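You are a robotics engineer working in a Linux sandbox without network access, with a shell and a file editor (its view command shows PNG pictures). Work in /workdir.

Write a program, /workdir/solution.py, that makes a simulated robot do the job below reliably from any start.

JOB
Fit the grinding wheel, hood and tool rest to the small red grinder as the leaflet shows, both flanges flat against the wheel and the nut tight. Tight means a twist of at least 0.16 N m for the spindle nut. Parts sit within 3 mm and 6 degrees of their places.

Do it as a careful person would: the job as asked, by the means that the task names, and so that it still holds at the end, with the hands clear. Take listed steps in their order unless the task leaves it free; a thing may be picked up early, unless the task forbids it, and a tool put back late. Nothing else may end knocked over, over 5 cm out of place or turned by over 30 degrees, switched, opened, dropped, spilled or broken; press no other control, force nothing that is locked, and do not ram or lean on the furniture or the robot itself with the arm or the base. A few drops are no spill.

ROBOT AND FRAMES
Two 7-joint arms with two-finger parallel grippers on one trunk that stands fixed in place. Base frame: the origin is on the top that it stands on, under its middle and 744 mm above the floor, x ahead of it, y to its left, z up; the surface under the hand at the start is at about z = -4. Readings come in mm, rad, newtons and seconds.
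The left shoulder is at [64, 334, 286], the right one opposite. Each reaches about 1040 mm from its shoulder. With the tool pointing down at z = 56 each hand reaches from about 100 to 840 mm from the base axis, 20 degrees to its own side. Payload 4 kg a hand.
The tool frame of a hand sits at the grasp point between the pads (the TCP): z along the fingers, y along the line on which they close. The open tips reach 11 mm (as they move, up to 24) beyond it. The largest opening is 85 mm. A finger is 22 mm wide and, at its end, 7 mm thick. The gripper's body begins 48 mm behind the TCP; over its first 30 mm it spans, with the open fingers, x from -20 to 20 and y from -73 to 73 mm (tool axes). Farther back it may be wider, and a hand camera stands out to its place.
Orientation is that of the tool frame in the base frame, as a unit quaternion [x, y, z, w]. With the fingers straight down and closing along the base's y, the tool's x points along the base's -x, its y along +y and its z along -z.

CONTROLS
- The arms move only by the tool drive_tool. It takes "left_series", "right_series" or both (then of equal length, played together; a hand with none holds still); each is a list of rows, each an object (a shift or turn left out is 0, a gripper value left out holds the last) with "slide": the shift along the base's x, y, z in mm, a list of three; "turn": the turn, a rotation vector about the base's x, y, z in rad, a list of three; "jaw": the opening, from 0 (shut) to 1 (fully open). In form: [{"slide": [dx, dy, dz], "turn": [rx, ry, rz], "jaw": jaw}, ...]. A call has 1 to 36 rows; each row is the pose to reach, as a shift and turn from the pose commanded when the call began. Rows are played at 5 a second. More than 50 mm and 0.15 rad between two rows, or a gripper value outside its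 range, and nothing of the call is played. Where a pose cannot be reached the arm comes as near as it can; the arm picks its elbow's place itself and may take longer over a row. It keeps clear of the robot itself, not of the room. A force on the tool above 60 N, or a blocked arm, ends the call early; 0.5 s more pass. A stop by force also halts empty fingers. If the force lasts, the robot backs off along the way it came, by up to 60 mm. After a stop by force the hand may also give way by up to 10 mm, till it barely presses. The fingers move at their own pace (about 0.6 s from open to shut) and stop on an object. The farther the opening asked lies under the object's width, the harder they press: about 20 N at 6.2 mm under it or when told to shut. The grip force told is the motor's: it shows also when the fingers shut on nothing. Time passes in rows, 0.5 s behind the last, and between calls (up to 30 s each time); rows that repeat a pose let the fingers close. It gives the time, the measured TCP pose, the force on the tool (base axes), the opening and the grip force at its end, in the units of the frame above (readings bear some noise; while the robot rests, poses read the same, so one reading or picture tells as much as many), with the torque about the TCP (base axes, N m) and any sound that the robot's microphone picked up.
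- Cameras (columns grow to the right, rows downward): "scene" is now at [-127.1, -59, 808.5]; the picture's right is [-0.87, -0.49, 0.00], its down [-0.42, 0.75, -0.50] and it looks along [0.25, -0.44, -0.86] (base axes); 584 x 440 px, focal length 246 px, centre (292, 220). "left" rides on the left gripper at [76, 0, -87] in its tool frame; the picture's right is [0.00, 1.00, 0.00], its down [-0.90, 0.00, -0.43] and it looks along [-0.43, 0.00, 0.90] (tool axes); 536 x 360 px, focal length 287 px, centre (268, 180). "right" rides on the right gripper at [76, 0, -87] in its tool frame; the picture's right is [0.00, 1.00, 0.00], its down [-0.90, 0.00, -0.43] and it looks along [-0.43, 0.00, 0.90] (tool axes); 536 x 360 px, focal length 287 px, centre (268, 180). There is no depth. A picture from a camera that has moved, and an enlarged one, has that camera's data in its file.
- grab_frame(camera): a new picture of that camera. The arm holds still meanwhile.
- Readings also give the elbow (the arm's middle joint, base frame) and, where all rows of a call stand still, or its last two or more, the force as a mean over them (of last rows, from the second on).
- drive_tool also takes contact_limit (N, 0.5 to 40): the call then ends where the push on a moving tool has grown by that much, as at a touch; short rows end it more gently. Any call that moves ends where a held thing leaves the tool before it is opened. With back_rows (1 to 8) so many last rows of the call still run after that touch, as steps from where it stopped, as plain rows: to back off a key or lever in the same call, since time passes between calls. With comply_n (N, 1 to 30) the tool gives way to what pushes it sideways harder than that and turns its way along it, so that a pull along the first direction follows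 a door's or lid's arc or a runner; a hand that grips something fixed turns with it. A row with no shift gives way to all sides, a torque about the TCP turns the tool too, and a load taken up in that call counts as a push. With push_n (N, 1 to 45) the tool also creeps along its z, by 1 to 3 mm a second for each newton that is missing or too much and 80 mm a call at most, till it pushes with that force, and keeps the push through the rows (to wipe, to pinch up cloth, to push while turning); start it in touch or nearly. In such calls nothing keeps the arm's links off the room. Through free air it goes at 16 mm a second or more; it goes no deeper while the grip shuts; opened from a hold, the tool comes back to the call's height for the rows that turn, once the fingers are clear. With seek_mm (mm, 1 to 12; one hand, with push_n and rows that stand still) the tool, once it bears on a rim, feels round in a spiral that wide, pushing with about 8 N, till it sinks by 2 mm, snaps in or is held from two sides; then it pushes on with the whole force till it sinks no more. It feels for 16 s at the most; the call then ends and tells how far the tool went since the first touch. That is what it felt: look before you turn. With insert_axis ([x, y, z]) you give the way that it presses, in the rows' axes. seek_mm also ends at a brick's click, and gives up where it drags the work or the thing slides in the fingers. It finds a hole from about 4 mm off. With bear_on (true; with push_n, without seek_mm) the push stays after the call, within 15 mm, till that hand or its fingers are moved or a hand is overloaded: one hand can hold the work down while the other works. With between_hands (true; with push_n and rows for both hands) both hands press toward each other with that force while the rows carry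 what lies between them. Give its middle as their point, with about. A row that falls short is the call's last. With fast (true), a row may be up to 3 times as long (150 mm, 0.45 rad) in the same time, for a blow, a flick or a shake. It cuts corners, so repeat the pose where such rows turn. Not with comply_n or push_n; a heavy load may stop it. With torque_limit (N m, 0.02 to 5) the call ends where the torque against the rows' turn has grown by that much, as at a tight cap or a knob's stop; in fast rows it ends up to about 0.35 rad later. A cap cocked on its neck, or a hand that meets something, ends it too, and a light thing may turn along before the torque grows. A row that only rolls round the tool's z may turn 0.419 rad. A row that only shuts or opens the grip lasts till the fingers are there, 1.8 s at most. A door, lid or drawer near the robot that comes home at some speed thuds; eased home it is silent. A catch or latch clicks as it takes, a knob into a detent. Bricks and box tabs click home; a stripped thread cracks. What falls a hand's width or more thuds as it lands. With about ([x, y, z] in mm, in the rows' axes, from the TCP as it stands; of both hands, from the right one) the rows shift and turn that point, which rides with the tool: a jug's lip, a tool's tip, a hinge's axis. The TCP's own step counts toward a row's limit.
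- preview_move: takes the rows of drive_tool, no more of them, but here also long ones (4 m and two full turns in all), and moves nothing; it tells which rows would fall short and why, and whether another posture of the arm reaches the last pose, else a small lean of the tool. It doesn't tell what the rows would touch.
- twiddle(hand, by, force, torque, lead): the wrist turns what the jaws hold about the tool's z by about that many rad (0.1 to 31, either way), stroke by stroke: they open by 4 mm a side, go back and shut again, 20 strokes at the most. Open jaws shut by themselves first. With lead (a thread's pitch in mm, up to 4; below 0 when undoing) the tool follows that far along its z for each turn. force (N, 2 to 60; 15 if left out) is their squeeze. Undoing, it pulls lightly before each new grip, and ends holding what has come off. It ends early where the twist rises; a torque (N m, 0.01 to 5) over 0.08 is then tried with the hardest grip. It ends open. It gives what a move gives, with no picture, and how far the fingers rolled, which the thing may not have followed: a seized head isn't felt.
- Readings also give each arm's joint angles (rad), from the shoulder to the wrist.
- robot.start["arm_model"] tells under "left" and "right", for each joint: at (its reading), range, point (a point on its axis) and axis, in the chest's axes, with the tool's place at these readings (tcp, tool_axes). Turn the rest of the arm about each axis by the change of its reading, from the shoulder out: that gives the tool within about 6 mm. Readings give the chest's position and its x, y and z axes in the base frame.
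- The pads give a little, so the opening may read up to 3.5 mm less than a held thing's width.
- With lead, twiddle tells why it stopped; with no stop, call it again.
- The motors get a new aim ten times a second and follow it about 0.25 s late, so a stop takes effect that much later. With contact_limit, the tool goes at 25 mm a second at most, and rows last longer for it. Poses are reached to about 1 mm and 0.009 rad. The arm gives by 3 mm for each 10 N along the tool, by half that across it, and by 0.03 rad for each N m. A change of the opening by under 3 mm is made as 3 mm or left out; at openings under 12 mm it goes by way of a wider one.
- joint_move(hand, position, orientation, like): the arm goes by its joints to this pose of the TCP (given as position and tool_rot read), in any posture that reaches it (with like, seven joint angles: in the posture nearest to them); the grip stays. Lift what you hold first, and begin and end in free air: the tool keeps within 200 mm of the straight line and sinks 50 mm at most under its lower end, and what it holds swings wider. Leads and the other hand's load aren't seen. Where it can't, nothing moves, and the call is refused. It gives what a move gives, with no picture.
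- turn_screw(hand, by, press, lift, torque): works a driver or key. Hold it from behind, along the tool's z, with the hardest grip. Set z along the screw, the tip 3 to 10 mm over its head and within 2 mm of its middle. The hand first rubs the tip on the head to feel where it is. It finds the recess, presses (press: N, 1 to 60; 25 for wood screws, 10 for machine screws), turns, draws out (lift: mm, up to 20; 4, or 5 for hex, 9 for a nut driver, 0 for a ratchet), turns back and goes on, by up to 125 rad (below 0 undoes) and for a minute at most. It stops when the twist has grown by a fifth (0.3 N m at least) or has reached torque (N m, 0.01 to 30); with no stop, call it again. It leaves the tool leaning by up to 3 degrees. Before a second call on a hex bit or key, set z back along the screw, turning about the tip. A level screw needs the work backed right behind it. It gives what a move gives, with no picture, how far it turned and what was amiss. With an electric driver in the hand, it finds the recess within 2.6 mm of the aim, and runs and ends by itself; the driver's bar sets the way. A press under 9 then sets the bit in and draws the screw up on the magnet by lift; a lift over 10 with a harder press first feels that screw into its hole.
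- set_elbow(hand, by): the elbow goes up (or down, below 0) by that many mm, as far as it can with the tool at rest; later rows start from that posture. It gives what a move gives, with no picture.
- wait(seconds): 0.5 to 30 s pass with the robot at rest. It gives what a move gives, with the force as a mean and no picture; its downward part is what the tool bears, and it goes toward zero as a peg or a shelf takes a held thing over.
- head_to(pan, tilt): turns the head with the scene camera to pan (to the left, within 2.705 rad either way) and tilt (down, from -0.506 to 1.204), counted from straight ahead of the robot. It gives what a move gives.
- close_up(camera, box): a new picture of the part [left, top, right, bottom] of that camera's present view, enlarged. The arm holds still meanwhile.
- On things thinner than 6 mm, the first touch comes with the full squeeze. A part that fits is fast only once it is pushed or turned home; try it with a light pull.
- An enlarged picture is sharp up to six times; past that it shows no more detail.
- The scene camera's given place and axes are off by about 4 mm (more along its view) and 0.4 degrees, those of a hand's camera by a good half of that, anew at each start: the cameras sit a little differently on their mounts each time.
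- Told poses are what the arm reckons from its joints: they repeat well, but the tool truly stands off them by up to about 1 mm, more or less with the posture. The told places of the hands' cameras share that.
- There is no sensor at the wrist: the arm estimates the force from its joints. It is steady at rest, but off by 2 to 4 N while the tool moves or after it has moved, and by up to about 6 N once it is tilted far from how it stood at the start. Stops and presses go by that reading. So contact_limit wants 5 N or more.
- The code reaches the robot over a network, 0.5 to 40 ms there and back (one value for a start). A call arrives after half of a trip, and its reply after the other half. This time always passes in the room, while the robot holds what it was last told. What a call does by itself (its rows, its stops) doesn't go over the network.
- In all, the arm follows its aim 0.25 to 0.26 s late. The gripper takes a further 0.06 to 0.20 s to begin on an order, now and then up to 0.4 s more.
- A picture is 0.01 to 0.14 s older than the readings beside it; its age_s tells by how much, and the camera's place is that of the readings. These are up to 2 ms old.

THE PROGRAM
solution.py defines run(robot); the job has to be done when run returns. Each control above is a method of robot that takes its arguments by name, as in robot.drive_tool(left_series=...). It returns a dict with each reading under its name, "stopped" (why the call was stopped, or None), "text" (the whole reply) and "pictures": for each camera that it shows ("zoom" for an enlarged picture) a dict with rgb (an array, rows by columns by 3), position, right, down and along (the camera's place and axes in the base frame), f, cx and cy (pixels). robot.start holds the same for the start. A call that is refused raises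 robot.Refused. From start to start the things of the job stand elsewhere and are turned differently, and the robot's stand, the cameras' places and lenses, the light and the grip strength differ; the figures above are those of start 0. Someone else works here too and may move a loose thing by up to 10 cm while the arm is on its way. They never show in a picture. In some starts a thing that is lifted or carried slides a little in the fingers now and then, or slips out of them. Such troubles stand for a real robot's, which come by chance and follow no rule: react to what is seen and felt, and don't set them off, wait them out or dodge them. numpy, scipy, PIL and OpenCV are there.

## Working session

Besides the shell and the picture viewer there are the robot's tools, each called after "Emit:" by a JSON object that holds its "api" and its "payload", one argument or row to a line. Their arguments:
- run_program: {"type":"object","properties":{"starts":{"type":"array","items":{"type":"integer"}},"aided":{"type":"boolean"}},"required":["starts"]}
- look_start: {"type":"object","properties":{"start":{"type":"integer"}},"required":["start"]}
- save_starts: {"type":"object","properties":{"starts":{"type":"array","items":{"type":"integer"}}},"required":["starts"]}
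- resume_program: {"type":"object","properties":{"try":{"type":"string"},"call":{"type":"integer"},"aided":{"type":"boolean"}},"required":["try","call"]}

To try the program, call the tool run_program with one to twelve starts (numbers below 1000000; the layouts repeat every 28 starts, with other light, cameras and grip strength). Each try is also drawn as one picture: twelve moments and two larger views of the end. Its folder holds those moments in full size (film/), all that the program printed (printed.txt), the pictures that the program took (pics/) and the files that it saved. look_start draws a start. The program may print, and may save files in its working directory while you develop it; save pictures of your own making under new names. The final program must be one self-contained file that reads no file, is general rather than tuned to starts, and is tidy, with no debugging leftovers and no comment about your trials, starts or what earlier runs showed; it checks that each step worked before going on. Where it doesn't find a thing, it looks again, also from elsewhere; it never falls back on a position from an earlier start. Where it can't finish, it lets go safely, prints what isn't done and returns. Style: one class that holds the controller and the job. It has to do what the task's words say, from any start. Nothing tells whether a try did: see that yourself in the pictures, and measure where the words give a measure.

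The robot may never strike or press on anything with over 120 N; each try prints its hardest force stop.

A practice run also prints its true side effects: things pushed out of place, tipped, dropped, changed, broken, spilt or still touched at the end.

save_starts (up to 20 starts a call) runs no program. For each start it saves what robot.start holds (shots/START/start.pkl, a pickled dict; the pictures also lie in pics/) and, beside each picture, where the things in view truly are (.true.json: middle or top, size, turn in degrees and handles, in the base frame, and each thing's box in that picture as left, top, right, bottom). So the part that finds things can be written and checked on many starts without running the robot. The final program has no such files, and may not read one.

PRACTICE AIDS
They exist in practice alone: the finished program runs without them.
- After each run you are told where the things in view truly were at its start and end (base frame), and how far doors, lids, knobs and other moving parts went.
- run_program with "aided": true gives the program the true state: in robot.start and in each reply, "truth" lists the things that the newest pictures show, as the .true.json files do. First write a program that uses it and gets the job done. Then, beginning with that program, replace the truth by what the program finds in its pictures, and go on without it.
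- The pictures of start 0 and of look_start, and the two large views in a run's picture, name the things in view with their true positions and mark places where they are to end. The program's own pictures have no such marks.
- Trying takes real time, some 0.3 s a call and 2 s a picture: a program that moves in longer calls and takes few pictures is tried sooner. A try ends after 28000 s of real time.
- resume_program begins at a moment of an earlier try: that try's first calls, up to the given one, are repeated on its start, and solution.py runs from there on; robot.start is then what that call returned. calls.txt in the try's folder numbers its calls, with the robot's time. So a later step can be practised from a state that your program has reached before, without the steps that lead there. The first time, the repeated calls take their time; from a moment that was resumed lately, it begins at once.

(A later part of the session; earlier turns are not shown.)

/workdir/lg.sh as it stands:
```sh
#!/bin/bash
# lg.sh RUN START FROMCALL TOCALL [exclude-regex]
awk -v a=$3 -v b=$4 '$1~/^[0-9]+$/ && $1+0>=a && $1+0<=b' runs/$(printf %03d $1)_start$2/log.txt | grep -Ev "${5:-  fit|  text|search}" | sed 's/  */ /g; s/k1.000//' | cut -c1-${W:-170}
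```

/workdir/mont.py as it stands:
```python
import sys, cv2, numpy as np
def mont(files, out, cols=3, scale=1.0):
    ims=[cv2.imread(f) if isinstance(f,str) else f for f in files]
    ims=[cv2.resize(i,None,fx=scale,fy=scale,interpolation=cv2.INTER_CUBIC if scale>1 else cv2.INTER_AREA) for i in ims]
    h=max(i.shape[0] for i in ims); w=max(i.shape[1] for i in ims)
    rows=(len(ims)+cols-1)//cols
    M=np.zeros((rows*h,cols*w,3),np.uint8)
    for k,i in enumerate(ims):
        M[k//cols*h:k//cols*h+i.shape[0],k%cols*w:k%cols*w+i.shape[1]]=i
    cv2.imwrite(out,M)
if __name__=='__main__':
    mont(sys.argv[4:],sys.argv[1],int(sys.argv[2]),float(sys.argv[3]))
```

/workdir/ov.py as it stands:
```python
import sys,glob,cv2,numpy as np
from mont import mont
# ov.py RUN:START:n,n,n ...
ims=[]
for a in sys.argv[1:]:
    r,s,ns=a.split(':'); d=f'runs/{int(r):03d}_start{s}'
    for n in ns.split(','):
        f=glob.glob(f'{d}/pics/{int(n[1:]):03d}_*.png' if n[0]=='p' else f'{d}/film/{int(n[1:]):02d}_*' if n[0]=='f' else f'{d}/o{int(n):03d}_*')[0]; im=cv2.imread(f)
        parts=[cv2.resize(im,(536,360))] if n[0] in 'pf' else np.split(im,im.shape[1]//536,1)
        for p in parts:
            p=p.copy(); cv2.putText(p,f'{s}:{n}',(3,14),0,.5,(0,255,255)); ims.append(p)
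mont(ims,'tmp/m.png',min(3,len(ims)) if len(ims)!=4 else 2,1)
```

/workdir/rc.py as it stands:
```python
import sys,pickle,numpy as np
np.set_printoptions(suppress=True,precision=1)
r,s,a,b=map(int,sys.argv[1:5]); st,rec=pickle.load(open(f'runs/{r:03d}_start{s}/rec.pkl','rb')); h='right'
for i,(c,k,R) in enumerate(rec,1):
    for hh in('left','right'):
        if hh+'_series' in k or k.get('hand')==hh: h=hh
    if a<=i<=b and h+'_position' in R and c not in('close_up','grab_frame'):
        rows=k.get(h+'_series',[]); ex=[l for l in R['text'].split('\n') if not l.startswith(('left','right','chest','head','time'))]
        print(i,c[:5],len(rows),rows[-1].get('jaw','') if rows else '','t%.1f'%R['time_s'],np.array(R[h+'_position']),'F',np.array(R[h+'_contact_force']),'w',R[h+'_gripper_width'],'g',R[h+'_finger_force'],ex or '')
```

Emit:
{"api": "run_program", "payload": {
  "starts": [8,3],
  "aided": true
}}

```text
start 8: the program ran to its end; ended at 867 s after 518 calls; force stops 0; side effects: none; picture: runs/024_start8/film.png
truly, at the start (base frame, mm): spacer collar middle [278.0, -172.0, 12.0], turned -20.0 degrees; wheel flange middle [264.0, -210.0, 24.0], turned 160.0 degrees; reducing bush middle [248.0, -253.0, 10.0], turned -20.0 degrees; grinding wheel middle [199.0, -390.0, 61.0], turned -20.0 degrees; wheel flange middle [231.0, -301.0, 24.0], turned -20.0 degrees; tool rest middle [282.0, 304.0, 30.0], turned 147.0 degrees; wheel hood middle [256.0, 396.0, 61.0], turned -131.0 degrees; spindle nut middle [217.0, -340.0, 17.0], turned -20.0 degrees; leaflet middle [520.0, 21.0, 121.0], turned -87.0 degrees; wheel rack middle [237.0, -285.0, 7.0], turned -110.0 degrees; peg holder middle [267.0, 317.0, 8.0], turned -131.0 degrees
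truly, at the end (base frame, mm): spacer collar middle [219.0, 28.0, 88.0], turned -5.0 degrees; grinding wheel middle [216.0, 4.0, 87.0], turned -4.0 degrees; tool rest middle [138.0, 11.0, 64.0], turned -95.0 degrees; wheel hood middle [236.0, 2.0, 95.0], turned -95.0 degrees; spindle nut middle [214.0, -20.0, 88.0], turned 175.0 degrees; leaflet middle [520.0, 21.0, 121.0], turned -87.0 degrees; wheel rack middle [237.0, -285.0, 7.0], turned -110.0 degrees; peg holder middle [267.0, 317.0, 8.0], turned -131.0 degrees

start 3: the program ran to its end; ended at 994 s after 598 calls; force stops 0; side effects: none; picture: runs/024_start3/film.png
truly, at the start (base frame, mm): spacer collar middle [90.0, -660.0, 16.0], turned 6.0 degrees; wheel flange middle [95.0, -701.0, 28.0], turned -174.0 degrees; reducing bush middle [100.0, -747.0, 15.0], turned 6.0 degrees; grinding wheel middle [116.0, -892.0, 66.0], turned 6.0 degrees; wheel flange middle [105.0, -797.0, 28.0], turned 6.0 degrees; tool rest middle [308.0, -410.0, 32.0], turned -10.0 degrees; wheel hood middle [263.0, -185.0, 65.0], turned -124.0 degrees; spindle nut middle [110.0, -839.0, 21.0], turned 6.0 degrees; leaflet middle [567.0, 207.0, 135.0], turned -91.0 degrees; burnt clutch shoe middle [362.0, -24.0, 6.0], turned -91.0 degrees; burnt clutch shoe middle [360.0, -99.0, 6.0], turned -84.0 degrees; relined clutch shoe middle [365.0, 50.0, 5.0], turned -104.0 degrees; knurled nut middle [376.0, 121.0, 2.0], turned -91.0 degrees; wheel rack middle [103.0, -781.0, 11.0], turned -84.0 degrees
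truly, at the end (base frame, mm): spacer collar middle [242.0, -610.0, 92.0], turned -2.0 degrees; grinding wheel middle [242.0, -635.0, 92.0], turned -2.0 degrees; wheel flange middle [241.0, -647.0, 93.0], turned -2.0 degrees; tool rest middle [163.0, -632.0, 68.0], turned -91.0 degrees; wheel hood middle [262.0, -636.0, 100.0], turned -91.0 degrees; spindle nut middle [241.0, -659.0, 93.0], turned -1.0 degrees; leaflet middle [491.0, -712.0, 135.0], turned -76.0 degrees; wheel rack middle [103.0, -780.0, 11.0], turned -84.0 degrees; peg holder middle [283.0, -262.0, 12.0], turned -124.0 degrees
stopped in row 2 (right hand): the held thing left the tool; the commanded pose is now the measured one
stopped in row 2 (right hand): the held thing left the tool; the commanded pose is now the measured one
the outer flange has slipped
the outer flange has slipped
the hood has slipped
the hood is off its seat
```

```bash
cd /workdir && W=150 ./lg.sh 24 8 0 999 '  fit|  text|search|travel|  jm|sight|leaflet|note grinder|OFF nut'
```

```text
 53 73 note hood [241. 410.1 50.8] y-130.9 t3.2 k0.961 ERR [ 1.5 -0.2 0.4] true [256.0, 396.0, 61.0] yaw -131.0 tilt 3
 63 90 note tool rest [281.9 302.9 53.1] y146.8 t0.9 k0.961 ERR [ 0.1 -0.8 -0.1] true [282.0, 304.0, 30.0] yaw 147.0 tilt 0
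 69 97 note rack [ 235.7 -285.1 -6.1] y-109.9 t0.0 k0.961 ERR [-1.3 -0.1 2.3] true [237.0, -285.0, 7.0] yaw -110.0 tilt 0
 69 97 PLAN collar left final w22 c0.7 tips [ 0. 0. -4.] z [ 0. -0. -1.] x [1. 0. 0.] tilts 0 0
 84 118 held collar [-0. 0.4 19.3] ERR [-0.8 -0.9 1.7] true [211.0, -49.0, 87.0] yaw -5.0 tilt 90 G [218.7 34.1 89. ] y-95.1 t0.0 k0.961
 86 129 push True [-0.5 0.4 0.2] F [ 1.1 -0.8 -0.5] ERR [-0.6 -0.5 1.3] true [219.0, 28.0, 88.0] yaw -5.0 tilt 89
 91 134 OFF collar 0.5 0.005 [-0.3 0.4 -0. ]
 91 134 PLAN inner flange left final w46 c0.0 tips [ 0. 0. -8.] z [ 0. -0. -1.] x [1. 0. 0.] tilts 0 0
 106 151 held inner flange [-0. -0. 12.9] ERR [-0.2 -0.4 1.6] true [211.0, -48.0, 87.0] yaw 175.0 tilt 90 G [219. 33.9 89. ] y-95.0 t0.0 k0.961
 108 173 push True [-0.7 -0.9 1.3] F [ 10. 11.8 -13.3] ERR [ 0.4 -0.5 1.3] true [217.0, 17.0, 89.0] yaw 175.0 tilt 90
 113 178 OFF inner flange 0.3 0.007 [-0.1 -0.3 -0. ]
 113 178 PLAN bush left final w19 c1.1 tips [ 6. 0. -3.1] z [ 0. -0. -1.] x [1. 0. 0.] tilts 0 0
 129 200 held bush [-6.1 -0. 20.9] ERR [-0.3 -1.3 0.9] true [212.0, -51.0, 88.0] yaw -5.0 tilt 90 G [218.7 33.9 89. ] y-95.0 t0.0 k0.961
 131 210 push True [-0.3 0.5 0.2] F [ 1.8 -0.8 -0.4] ERR [-0.3 -1.2 1.1] true [217.0, 5.0, 88.0] yaw -5.0 tilt 90
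 136 215 OFF bush 0.2 0.005 [-0.1 0.2 0. ]
 136 215 PLAN wheel right final w15 c0.0 tips [ 0. 0. 28.8] z [ 0. -0. -1.] x [0. 1. 0.] tilts 17 0
 157 247 held wheel [ 0.5 -0.9 53.2] ERR [-0.1 1.5 0.9] true [212.0, -53.0, 88.0] yaw -5.0 tilt 90 G [219.2 34.5 89. ] y-95.1 t0.0 k0.961
 161 260 push True [-1. -0.4 -0.4] F [ 2.5 -0.7 -0.3] ERR [0.1 1. 0.6] true [216.0, 4.0, 88.0] yaw -4.0 tilt 89
 166 264 OFF wheel 0.2 0.007 [-0.2 0.1 0. ]
 166 264 PLAN outer flange right final w46 c1.4 tips [ 8.8 0. -5.2] z [-0.4 -0. -0.9] x [ 0.9 0. -0.4] tilts 36 28
 181 286 held outer flange [-10.3 0.4 20.6] ERR [ 0.6 -1.9 1.3] true [211.0, -47.0, 88.0] yaw -5.0 tilt 90 G [219. 34.5 89. ] y-95.2 t0.0 k0.961
 183 299 push True [-0.2 0.2 0.4] F [ 0.2 -2.1 1. ] ERR [ 0.6 -0.5 1.3] true [215.0, -8.0, 88.0] yaw -5.0 tilt 90
 188 303 OFF outer flange 0.6 0.007 [ 0.4 0.4 -0.2]
 188 303 PLAN nut left final w33 c0.3 tips [ 4.4 0. -7.8] z [-0.2 -0. -1. ] x [ 1. 0. -0.2] tilts 11 14
 209 346 held nut [-4.7 0.3 17.6] ERR [ 0. -0.8 0.1] true [211.0, -50.0, 88.0] yaw 175.0 tilt 90 G [218.6 33.6 89. ] y-95.1 t0.0 k0.961
 211 364 push True [ 6.3 -0.3 -0.4] F [11. -1.8 -9. ] ERR [-0.6 -0. 0.4] true [214.0, -28.0, 88.0] yaw 175.0 tilt 90
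 214 370 thread True -7.8
 461 756 TWISTS 9:-3 9:5 9:0 9:4 9:-1 9:4 9:-5 9:0 9:0 9:-1 9:3 9:0 9:0 9:2 9:0 9:-4 9:3 9:34 9:-5 9:-1 9:9 9:14 9:1 9:-2 9:-12 9:40 3:-10 9:32 3:-6 9
 463 757 PLAN hood left final w12 c0.9 tips [ 0. 83.8 1.3] z [ 0. -0.3 -1. ] x [ 0. 1. -0.3] tilts 12 15
 478 779 held hood [-78.4 0.1 38. ] ERR [ 4.3 -1.2 7.2] true [238.0, 3.0, 145.0] yaw -95.0 tilt 1 G [218.3 34.3 89. ] y-95.1 t0.0 k0.961
 480 786 push True [0.1 3. 3.3] F [-0.3 2.2 1.3] ERR [ 4.7 -0. 8.2] true [236.0, 2.0, 95.0] yaw -95.0 tilt 2
 485 790 OFF hood 0.8 0.033 [-0.2 0.2 -1.5]
 485 790 PLAN tool rest right final w46 c0.2 tips [ 0. 0. -14.8] z [-0. 0. -1.] x [-0. -1. 0.] tilts 1 0
 506 833 held tool rest [ 1.2 -0.2 7.1] ERR [ 0.5 -0. -1.3] true [135.0, 10.0, 112.0] yaw -95.0 tilt 1 G [219.3 34.6 89. ] y-95.1 t0.0 k0.961
 508 855 push True [-2.3 1.2 -1.6] F [11.9 -6.3 10.6] ERR [ 0.3 -0.2 -1.1] true [138.0, 12.0, 64.0] yaw -95.0 tilt 2
 513 860 OFF tool rest 1.4 0.014 [-0.5 1.3 -0.8]
 518 867 cpu 45
```

```bash
cd /workdir && W=165 ./lg.sh 24 3 0 999 '  fit|  text|search|travel|  jm|sight|leaflet|note grinder|OFF nut|held|push True'; python ev.py 24 3 | grep SLIP
```

```text
 52 72 note hood [ 243.6 -172.1 54.4] y-123.7 t2.2 k0.971 ERR [-0.9 0.6 -0.4] true [263.0, -185.0, 65.0] yaw -124.0 tilt 2
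 62 91 note tool rest [ 307.7 -409.2 51.9] y-10.0 t1.2 k0.971 ERR [-0.3 0.3 -3.5] true [308.0, -410.0, 32.0] yaw -10.0 tilt 0
 68 97 note rack [ 103.5 -781.3 -4.2] y-83.6 t0.0 k0.971 ERR [ 0.5 -0.3 0.4] true [103.0, -781.0, 11.0] yaw -84.0 tilt 0
 68 97 PLAN collar right final w22 c0.7 tips [ 3. 0. -4.1] z [ 0. -0. -1.] x [1. 0. 0.] tilts 0 0
 90 134 OFF collar 1.2 0.005 [1.2 0.1 0. ]
 90 134 PLAN inner flange right final w47 c0.0 tips [ 0. 0. -8.] z [ 0. -0. -1.] x [1. 0. 0.] tilts 0 0
 121 193 note inner flange [ 242.6 -626.2 93.2] y-90.5 t0.2 k0.971 ERR [ 0.6 -0.7 1.2] true [242.0, -623.0, 92.0] yaw 179.0 tilt 90
 121 193 PLAN inner flange right final w47 c0.0 tips [ 0. 0. -8.] z [ 0. -0. -1.] x [1. 0. 0.] tilts 0 0
 152 248 note inner flange [ 242.4 -625.3 93.2] y-90.9 t0.3 k0.971 ERR [ 0.4 -0.9 1.2] true [242.0, -622.0, 92.0] yaw 179.0 tilt 90
 152 248 PLAN inner flange right final w47 c0.0 tips [ 0. 0. -8.] z [ 0. -0. -1.] x [1. 0. 0.] tilts 0 0
 174 294 OFF inner flange 1.2 0.005 [1.2 0.3 0.1]
 174 294 PLAN bush right final w19 c1.1 tips [ 6. 0. -3.1] z [ 0. -0. -1.] x [1. 0. 0.] tilts 0 0
 197 327 OFF bush 1.4 0.004 [ 1.4 -0. 0.1]
 197 327 PLAN wheel right final w16 c0.0 tips [ 0. 0. 29.1] z [ 0. -0. -1.] x [0. 1. 0.] tilts 0 0
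 221 364 OFF wheel 0.9 0.004 [ 0.7 0.5 -0. ]
 221 364 PLAN outer flange right final w47 c1.0 tips [ 9.4 0. -7.8] z [-0.2 -0. -1. ] x [ 1. 0. -0.2] tilts 11 11
 248 399 note outer flange [ 223. -757.5 3.4] y-37.3 t89.7 k0.971 ERR [ -19. -135.5 -91. ] true [242.0, -622.0, 92.0] yaw 179.0 tilt 90
 248 399 PLAN outer flange right REGRASP [ 248.4 -896.9 19.1] y-135.0 t0.0  w47 c1.5 tips [-2.7 0. -7.9] z [ 0.7 0. -0.7] x [-0.7 0. -0.7] tilts 44 46
 266 434 PLAN outer flange right final w47 c1.0 tips [ 9.4 0. -7.8] z [-0.2 -0. -1. ] x [ 1. 0. -0.2] tilts 11 11
 288 473 OFF outer flange 0.9 0.012 [ 0.7 -0.5 0.2]
 288 473 PLAN nut right final w33 c0.0 tips [ 0. 0. -8.] z [ 0. -0. -1.] x [1. 0. 0.] tilts 0 9
 308 505 thread True -4.8
 486 789 TWISTS 9:1 9:1 9:-4 9:4 9:4 9:1 9:-5 9:-4 9:0 9:3 9:-4 9:-4 9:7 9:-5 9:1 9:-20 9:-2 9:3 9:-15 9:2 9:-1 9:-16 9:4 9:0 9:-20 9:-5 9:3 9:-4 9:9 9:-4 9:-3 9:7 9
 488 790 PLAN hood right final w12 c0.9 tips [ 0. 84.6 1.4] z [-0. -0.3 -1. ] x [-0. -1. 0.3] tilts 13 15
 498 806 !! take the hood has slipped
 511 824 note hood [ 241.1 -173.4 59.2] y-122.7 t33.3 k0.971 ERR [ -0.7 -1.5 -15.4] true [262.0, -185.0, 70.0] yaw -124.0 tilt 3
 511 824 PLAN hood right final w31 c1.5 tips [-0. 60.1 16.1] z [ 0. -0. -1.] x [ 0. 1. -0.] tilts 35 1
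 534 867 OFF hood 17.4 0.052 [ -3.8 2.6 -17.5]
 534 867 !! advance the hood is off its seat
 547 887 note hood [ 237.2 -632.3 82.1] y-92.0 t21.2 k0.971 ERR [ 0.9 1.1 -3. ] true [254.0, -634.0, 102.0] yaw -92.0 tilt 20
 547 887 PLAN hood right final w12 c0.9 tips [ 0. 84.6 1.4] z [-0. -0.3 -1. ] x [-0. -1. 0.3] tilts 6 15
 569 929 OFF hood 2.9 0.043 [ 1.2 -1.8 -2.4]
 569 929 PLAN tool rest right final w31 c2.0 tips [ 18.1 0. -10.3] z [-0.3 -0. -1. ] x [ 1. 0. -0.3] tilts 15 15
 593 988 OFF tool rest 0.8 0.026 [ 0.1 0.9 -0.4]
 598 994 cpu 92
 SLIP 108 wheel flange [21.  1.  6.] dt 30.6 up 67 w 35.5 [242.0, -622.0, 93.0] tilt 90
 SLIP 139 wheel flange [26. -0.  5.] dt 29.8 up 0 w 38.4 [242.0, -622.0, 92.0] tilt 90
 SLIP 170 wheel flange [26.  1.  4.] dt 30.8 up 0 w 38.1 [242.0, -622.0, 93.0] tilt 90
 SLIP 498 wheel hood [-4. -0. 23.] dt 1.3 up 27 w 0.0 [262.0, -185.0, 70.0] tilt 3
 SLIP 529 wheel hood [-3.  2. -8.] dt 25.3 up 47 w 30.4 [253.0, -635.0, 102.0] tilt 20
 SLIP 565 wheel hood [  7.  -0. -19.] dt 27.5 up -41 w 11.5 [264.0, -636.0, 102.0] tilt 0
```

```bash
cd /workdir && W=165 ./lg.sh 24 3 488 570 '  text|search|travel|  jm|PLAN|note|!!'; python rc.py 24 3 495 499;  W=165 ./lg.sh 24 8 464 480 '  text|search|travel|  jm|PLAN|note|!!'; python ev.py 24 8 | grep SLIP
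```

```text
 488 790 fit 87 sight_nut share 0.66 105 [ 241.8 -657.9 92.1] y-91.3 t0.9 k0.971 f1053 
 488 790 sight nut [ 241.8 -657.9 92.1] y-91.3 t0.9 k0.971 ERR [ 0.8 1.1 -0.9] true [241.0, -659.0, 93.0] yaw -1.0 tilt 90
 488 790 OFF nut 0.2 0.017 [-0.2 -0. 0.1]
 492 799 fit 88 sight_hood share 0.77 140 [ 243.5 -172.5 54.6] y-123.5 t1.8 k0.971 f637 
 492 799 sight hood [ 243.5 -172.5 54.6] y-123.5 t1.8 k0.971 ERR [-0.9 0.2 -0.3] true [263.0, -185.0, 65.0] yaw -124.0 tilt 2
 494 801 fit 89 sight_hood share 0.79 101 [ 244. -172.5 54.9] y-123.7 t2.0 k0.971 f468 
 494 801 sight hood [ 244. -172.5 54.9] y-123.7 t2.0 k0.971 ERR [-0.4 0.2 0.1] true [263.0, -185.0, 65.0] yaw -124.0 tilt 2
 506 813 fit 90 close_hood share 0.75 90 [ 241.6 -171.8 61.5] y-123.6 t33.7 k0.971 f598 ERR [ -0.4 -0.1 -13.2] true [262.0, -185.0, 70.0] yaw -124.0 tilt 3
 511 824 fit 91 locate_hood share 0.64 275 [ 241.1 -173.4 59.2] y-122.7 t33.3 k0.971 f431 ['0.74', '0.57']
 515 832 fit 92 sight_hood share 0.62 141 [ 242.5 -172. 59.2] y-123.3 t33.1 k0.971 f516 
 515 832 sight hood [ 242.5 -172. 59.2] y-123.3 t33.1 k0.971 ERR [ 0.6 -0.2 -15.3] true [262.0, -185.0, 70.0] yaw -124.0 tilt 3
 517 834 fit 93 sight_hood share 0.58 108 [ 244.1 -172.3 58.8] y-123.7 t33.3 k0.971 f386 
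 517 834 sight hood [ 244.1 -172.3 58.8] y-123.7 t33.3 k0.971 ERR [ 2.1 -0.7 -15.7] true [262.0, -185.0, 70.0] yaw -124.0 tilt 3
 527 854 fit 94 measure_held_hood share 0.39 111 [ 247.3 -633.1 135.4] y-91.5 t4.0 k0.971 f385 
 527 854 fit 95 measure_held_hood share 0.39 111 [ 247.3 -633.1 135.4] y-91.5 t4.0 k0.971 f385 
 527 854 held hood [-53.5 -0.6 45.4] ERR [ 14.2 0.3 -14.6] true [255.0, -634.0, 161.0] yaw -92.0 tilt 36 G [ 242.6 -602.6 92. ] y-91.5 t0.0 k0.971
 529 863 push True [ -0.3 5.4 -24.9] F [ 0.2 1.7 -1. ] ERR [ 15.8 1.2 -24.1] true [253.0, -635.0, 102.0] yaw -92.0 tilt 20
 534 867 fit 96 sight_hood share 0.49 152 [ 244.6 -630. 74.5] y-93.9 t1.7 k0.971 f375 
 534 867 sight hood [ 244.6 -630. 74.5] y-93.9 t1.7 k0.971 ERR [ 12.9 2.3 -17.6] true [254.0, -634.0, 102.0] yaw -92.0 tilt 20
 534 867 OFF hood 17.4 0.052 [ -3.8 2.6 -17.5]
 542 874 fit 97 close_hood share 0.92 198 [ 237.3 -632.5 85.1] y-91.9 t20.0 k0.971 f610 ERR [ 1.3 1. -0.3] true [254.0, -634.0, 102.0] yaw -92.0 tilt 20
 547 887 fit 98 locate_hood share 0.84 379 [ 237.2 -632.3 82.1] y-92.0 t21.2 k0.971 f431 ['0.85', '0.80']
 551 892 fit 99 sight_hood share 0.58 153 [ 235.6 -633.5 82.8] y-92.1 t21.1 k0.971 f637 
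 551 892 sight hood [ 235.6 -633.5 82.8] y-92.1 t21.1 k0.971 ERR [-0.7 0.1 -2.3] true [254.0, -634.0, 102.0] yaw -92.0 tilt 20
 553 893 fit 100 sight_hood share 0.70 101 [ 235.7 -633.2 83.8] y-92.3 t21.0 k0.971 f471 
 553 893 sight hood [ 235.7 -633.2 83.8] y-92.3 t21.0 k0.971 ERR [-0.5 0.2 -1.3] true [254.0, -634.0, 102.0] yaw -92.0 tilt 20
 562 904 fit 101 measure_held_hood share 0.82 74 [ 241.3 -633.6 140.4] y-91.8 t1.4 k0.971 f351 
 562 904 fit 102 measure_held_hood share 0.82 74 [ 241.3 -633.6 140.4] y-91.8 t1.4 k0.971 f351 
 562 904 held hood [81.8 -0.3 45.7] ERR [-0.9 0.7 0.2] true [265.0, -635.0, 149.0] yaw -92.0 tilt 1 G [ 241.6 -602.8 92. ] y-91.5 t0.0 k0.971
 564 924 push True [-0.3 -0.4 -0.8] F [-0.3 2.1 5.9] ERR [-1. -0.4 -0.5] true [264.0, -634.0, 101.0] yaw -91.0 tilt 1
 569 929 fit 103 sight_hood share 0.78 90 [ 239. -635.1 89.6] y-91.3 t2.5 k0.971 f422 
 569 929 sight hood [ 239. -635.1 89.6] y-91.3 t2.5 k0.971 ERR [-0.8 0.5 -0. ] true [262.0, -636.0, 100.0] yaw -91.0 tilt 2
 569 929 OFF hood 2.9 0.043 [ 1.2 -1.8 -2.4]
495 drive 1 0.25479369255866335 t801.5 [ 327.  -227.7  126.7] F [ 0.3  0.  -0.8] w 22.1 g 0.1 
496 drive 2  t803.8 [ 318.3 -222.2   82.5] F [ 0.6  0.3 -1.2] w 22.1 g 0.0 
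497 drive 1 0.0 t804.9 [ 318.5 -222.3   82.5] F [ 0.6 -1.  -1.6] w 11.5 g 39.7 
498 drive 5  t806.2 [ 318.6 -222.3  110.2] F [ 0.8 -0.8 -1.4] w 0.0 g 31.9 ['stopped in row 5 (right hand): the held thing left the tool; the commanded pose is now the measured one']
499 drive 1  t806.9 [ 318.7 -222.3  110.3] F [ 0.8 -1.  -1.6] w 0.0 g 31.8 
 467 763 fit 75 sight_hood share 0.92 177 [239.1 410.6 51.6] y-130.7 t2.2 k0.961 f534 
 467 763 sight hood [239.1 410.6 51.6] y-130.7 t2.2 k0.961 ERR [-0.1 0.2 0.7] true [256.0, 396.0, 61.0] yaw -131.0 tilt 3
 469 764 fit 76 sight_hood share 0.78 111 [239.8 410.5 51.7] y-130.8 t2.2 k0.961 f414 
 469 764 sight hood [239.8 410.5 51.7] y-130.8 t2.2 k0.961 ERR [0.5 0.1 0.9] true [256.0, 396.0, 61.0] yaw -131.0 tilt 3
 478 779 fit 77 measure_held_hood share 0.77 55 [219.6 4.1 144.1] y-95.6 t3.2 k0.961 f421 
 478 779 fit 78 measure_held_hood share 0.77 55 [219.6 4.1 144.1] y-95.6 t3.2 k0.961 f421 
 478 779 held hood [-78.4 0.1 38. ] ERR [ 4.3 -1.2 7.2] true [238.0, 3.0, 145.0] yaw -95.0 tilt 1 G [218.3 34.3 89. ] y-95.1 t0.0 k0.961
 480 786 push True [0.1 3. 3.3] F [-0.3 2.2 1.3] ERR [ 4.7 -0. 8.2] true [236.0, 2.0, 95.0] yaw -95.0 tilt 2
 SLIP 109 wheel flange [29. -1. 11.] dt 31.0 up 70 w 39.6 [218.0, 17.0, 88.0] tilt 90
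 SLIP 215 spindle nut [ 7. -0.  1.] dt 43.4 up 71 w 32.0 [214.0, -28.0, 88.0] tilt 90
 SLIP 509 tool rest [  3.   2. -21.] dt 39.2 up 12 w 46.8 [138.0, 12.0, 64.0] tilt 3
```

```bash
cd /workdir && python ov.py 24:8:76,77 24:3:89,90,101,p561
```

```text
Traceback (most recent call last):
  File "/workdir/ov.py", line 8, in <module>
    f=glob.glob(f'{d}/pics/{int(n[1:]):03d}_*.png' if n[0]=='p' else f'{d}/film/{int(n[1:]):02d}_*' if n[0]=='f' else f'{d}/o{int(n):03d}_*')[0]; im=cv2.imread(f)
      ~~~~~~~~~~~~~~~~~~~~~~~~~~~~~~~~~~~~~~~~~~~~~~~~~~~~~~~~~~~~~~~~~~~~~~~~~~~~~~~~~~~~~~~~~~~~~~~~~~~~~~~~~~~~~~~~~~~~~~~~~~~~~~~~~~~~~~~^^^
IndexError: list index out of range
```

View /workdir/tmp/m.png

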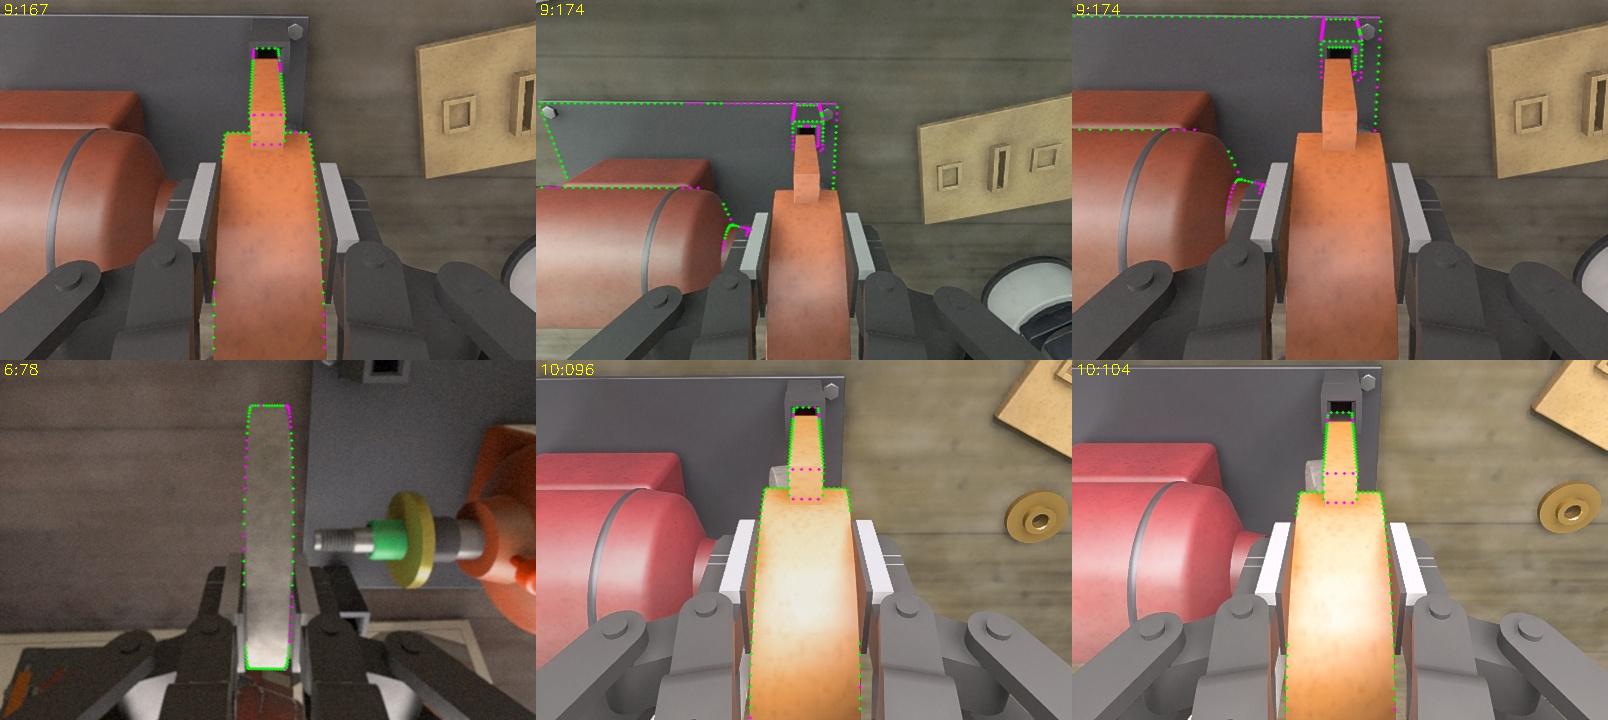

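```bash
cd /workdir && python ov.py 24:8:76,77 24:3:89,90,101,97
```

```text
(no output)
```

View /workdir/tmp/m.png

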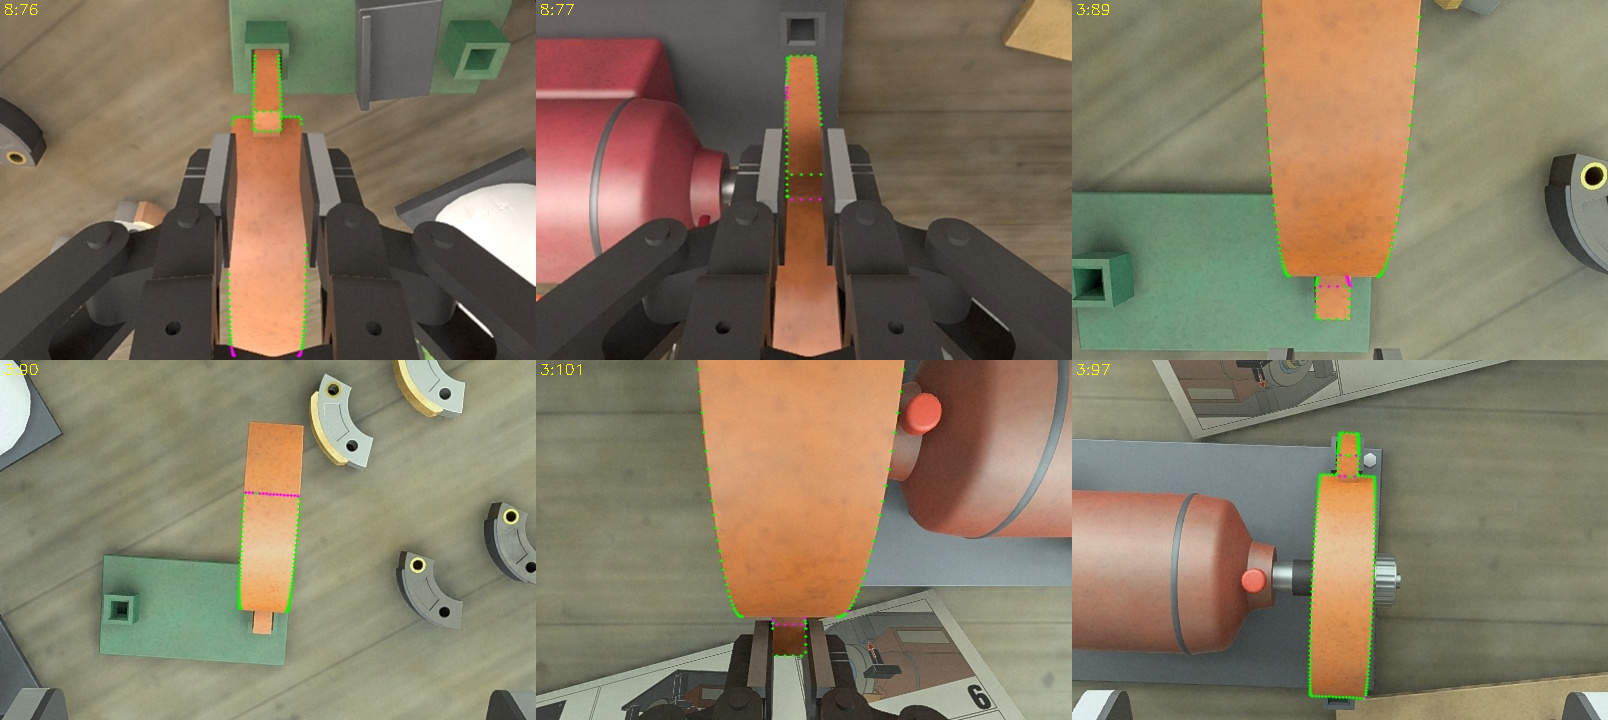

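```bash
cd /workdir && for s in 8 3; do grep 'OFF nut' runs/024_start$s/log.txt | sed 's/.*\[ *//' | awk '{printf "%s ",$1}'; echo; grep TWISTS runs/024_start$s/log.txt; done
```

```text
8.7 8. 7. 6.1 5.4 3.7 3.2 2.2 1.2 0.9 1.1 0.8 0.7 0.6 0.8 0.6 0.6 0.6 
 461   756 TWISTS 9:-3 9:5 9:0 9:4 9:-1 9:4 9:-5 9:0 9:0 9:-1 9:3 9:0 9:0 9:2 9:0 9:-4 9:3 9:34 9:-5 9:-1 9:9 9:14 9:1 9:-2 9:-12 9:40 3:-10 9:32 3:-6 9:35 3:9 9:34 3:24 3:-10 9:9 9:38 3:-19 9:26 3:17 9:48 3:11 9:31 3:21 9:9 9:16 9:20 9:3 9:22 3:15 9:19 9:17 9:31 3:19 9:18 9:51
10.1 9.4 8. 7.3 6.6 5.5 4.1 3.4 2.4 1.3 0.6 -0.2 -0.4 -0.2 
 486   789 TWISTS 9:1 9:1 9:-4 9:4 9:4 9:1 9:-5 9:-4 9:0 9:3 9:-4 9:-4 9:7 9:-5 9:1 9:-20 9:-2 9:3 9:-15 9:2 9:-1 9:-16 9:4 9:0 9:-20 9:-5 9:3 9:-4 9:9 9:-4 9:-3 9:7 9:13 9:28 3:61 3:32 3:25 3:60 3:50
```

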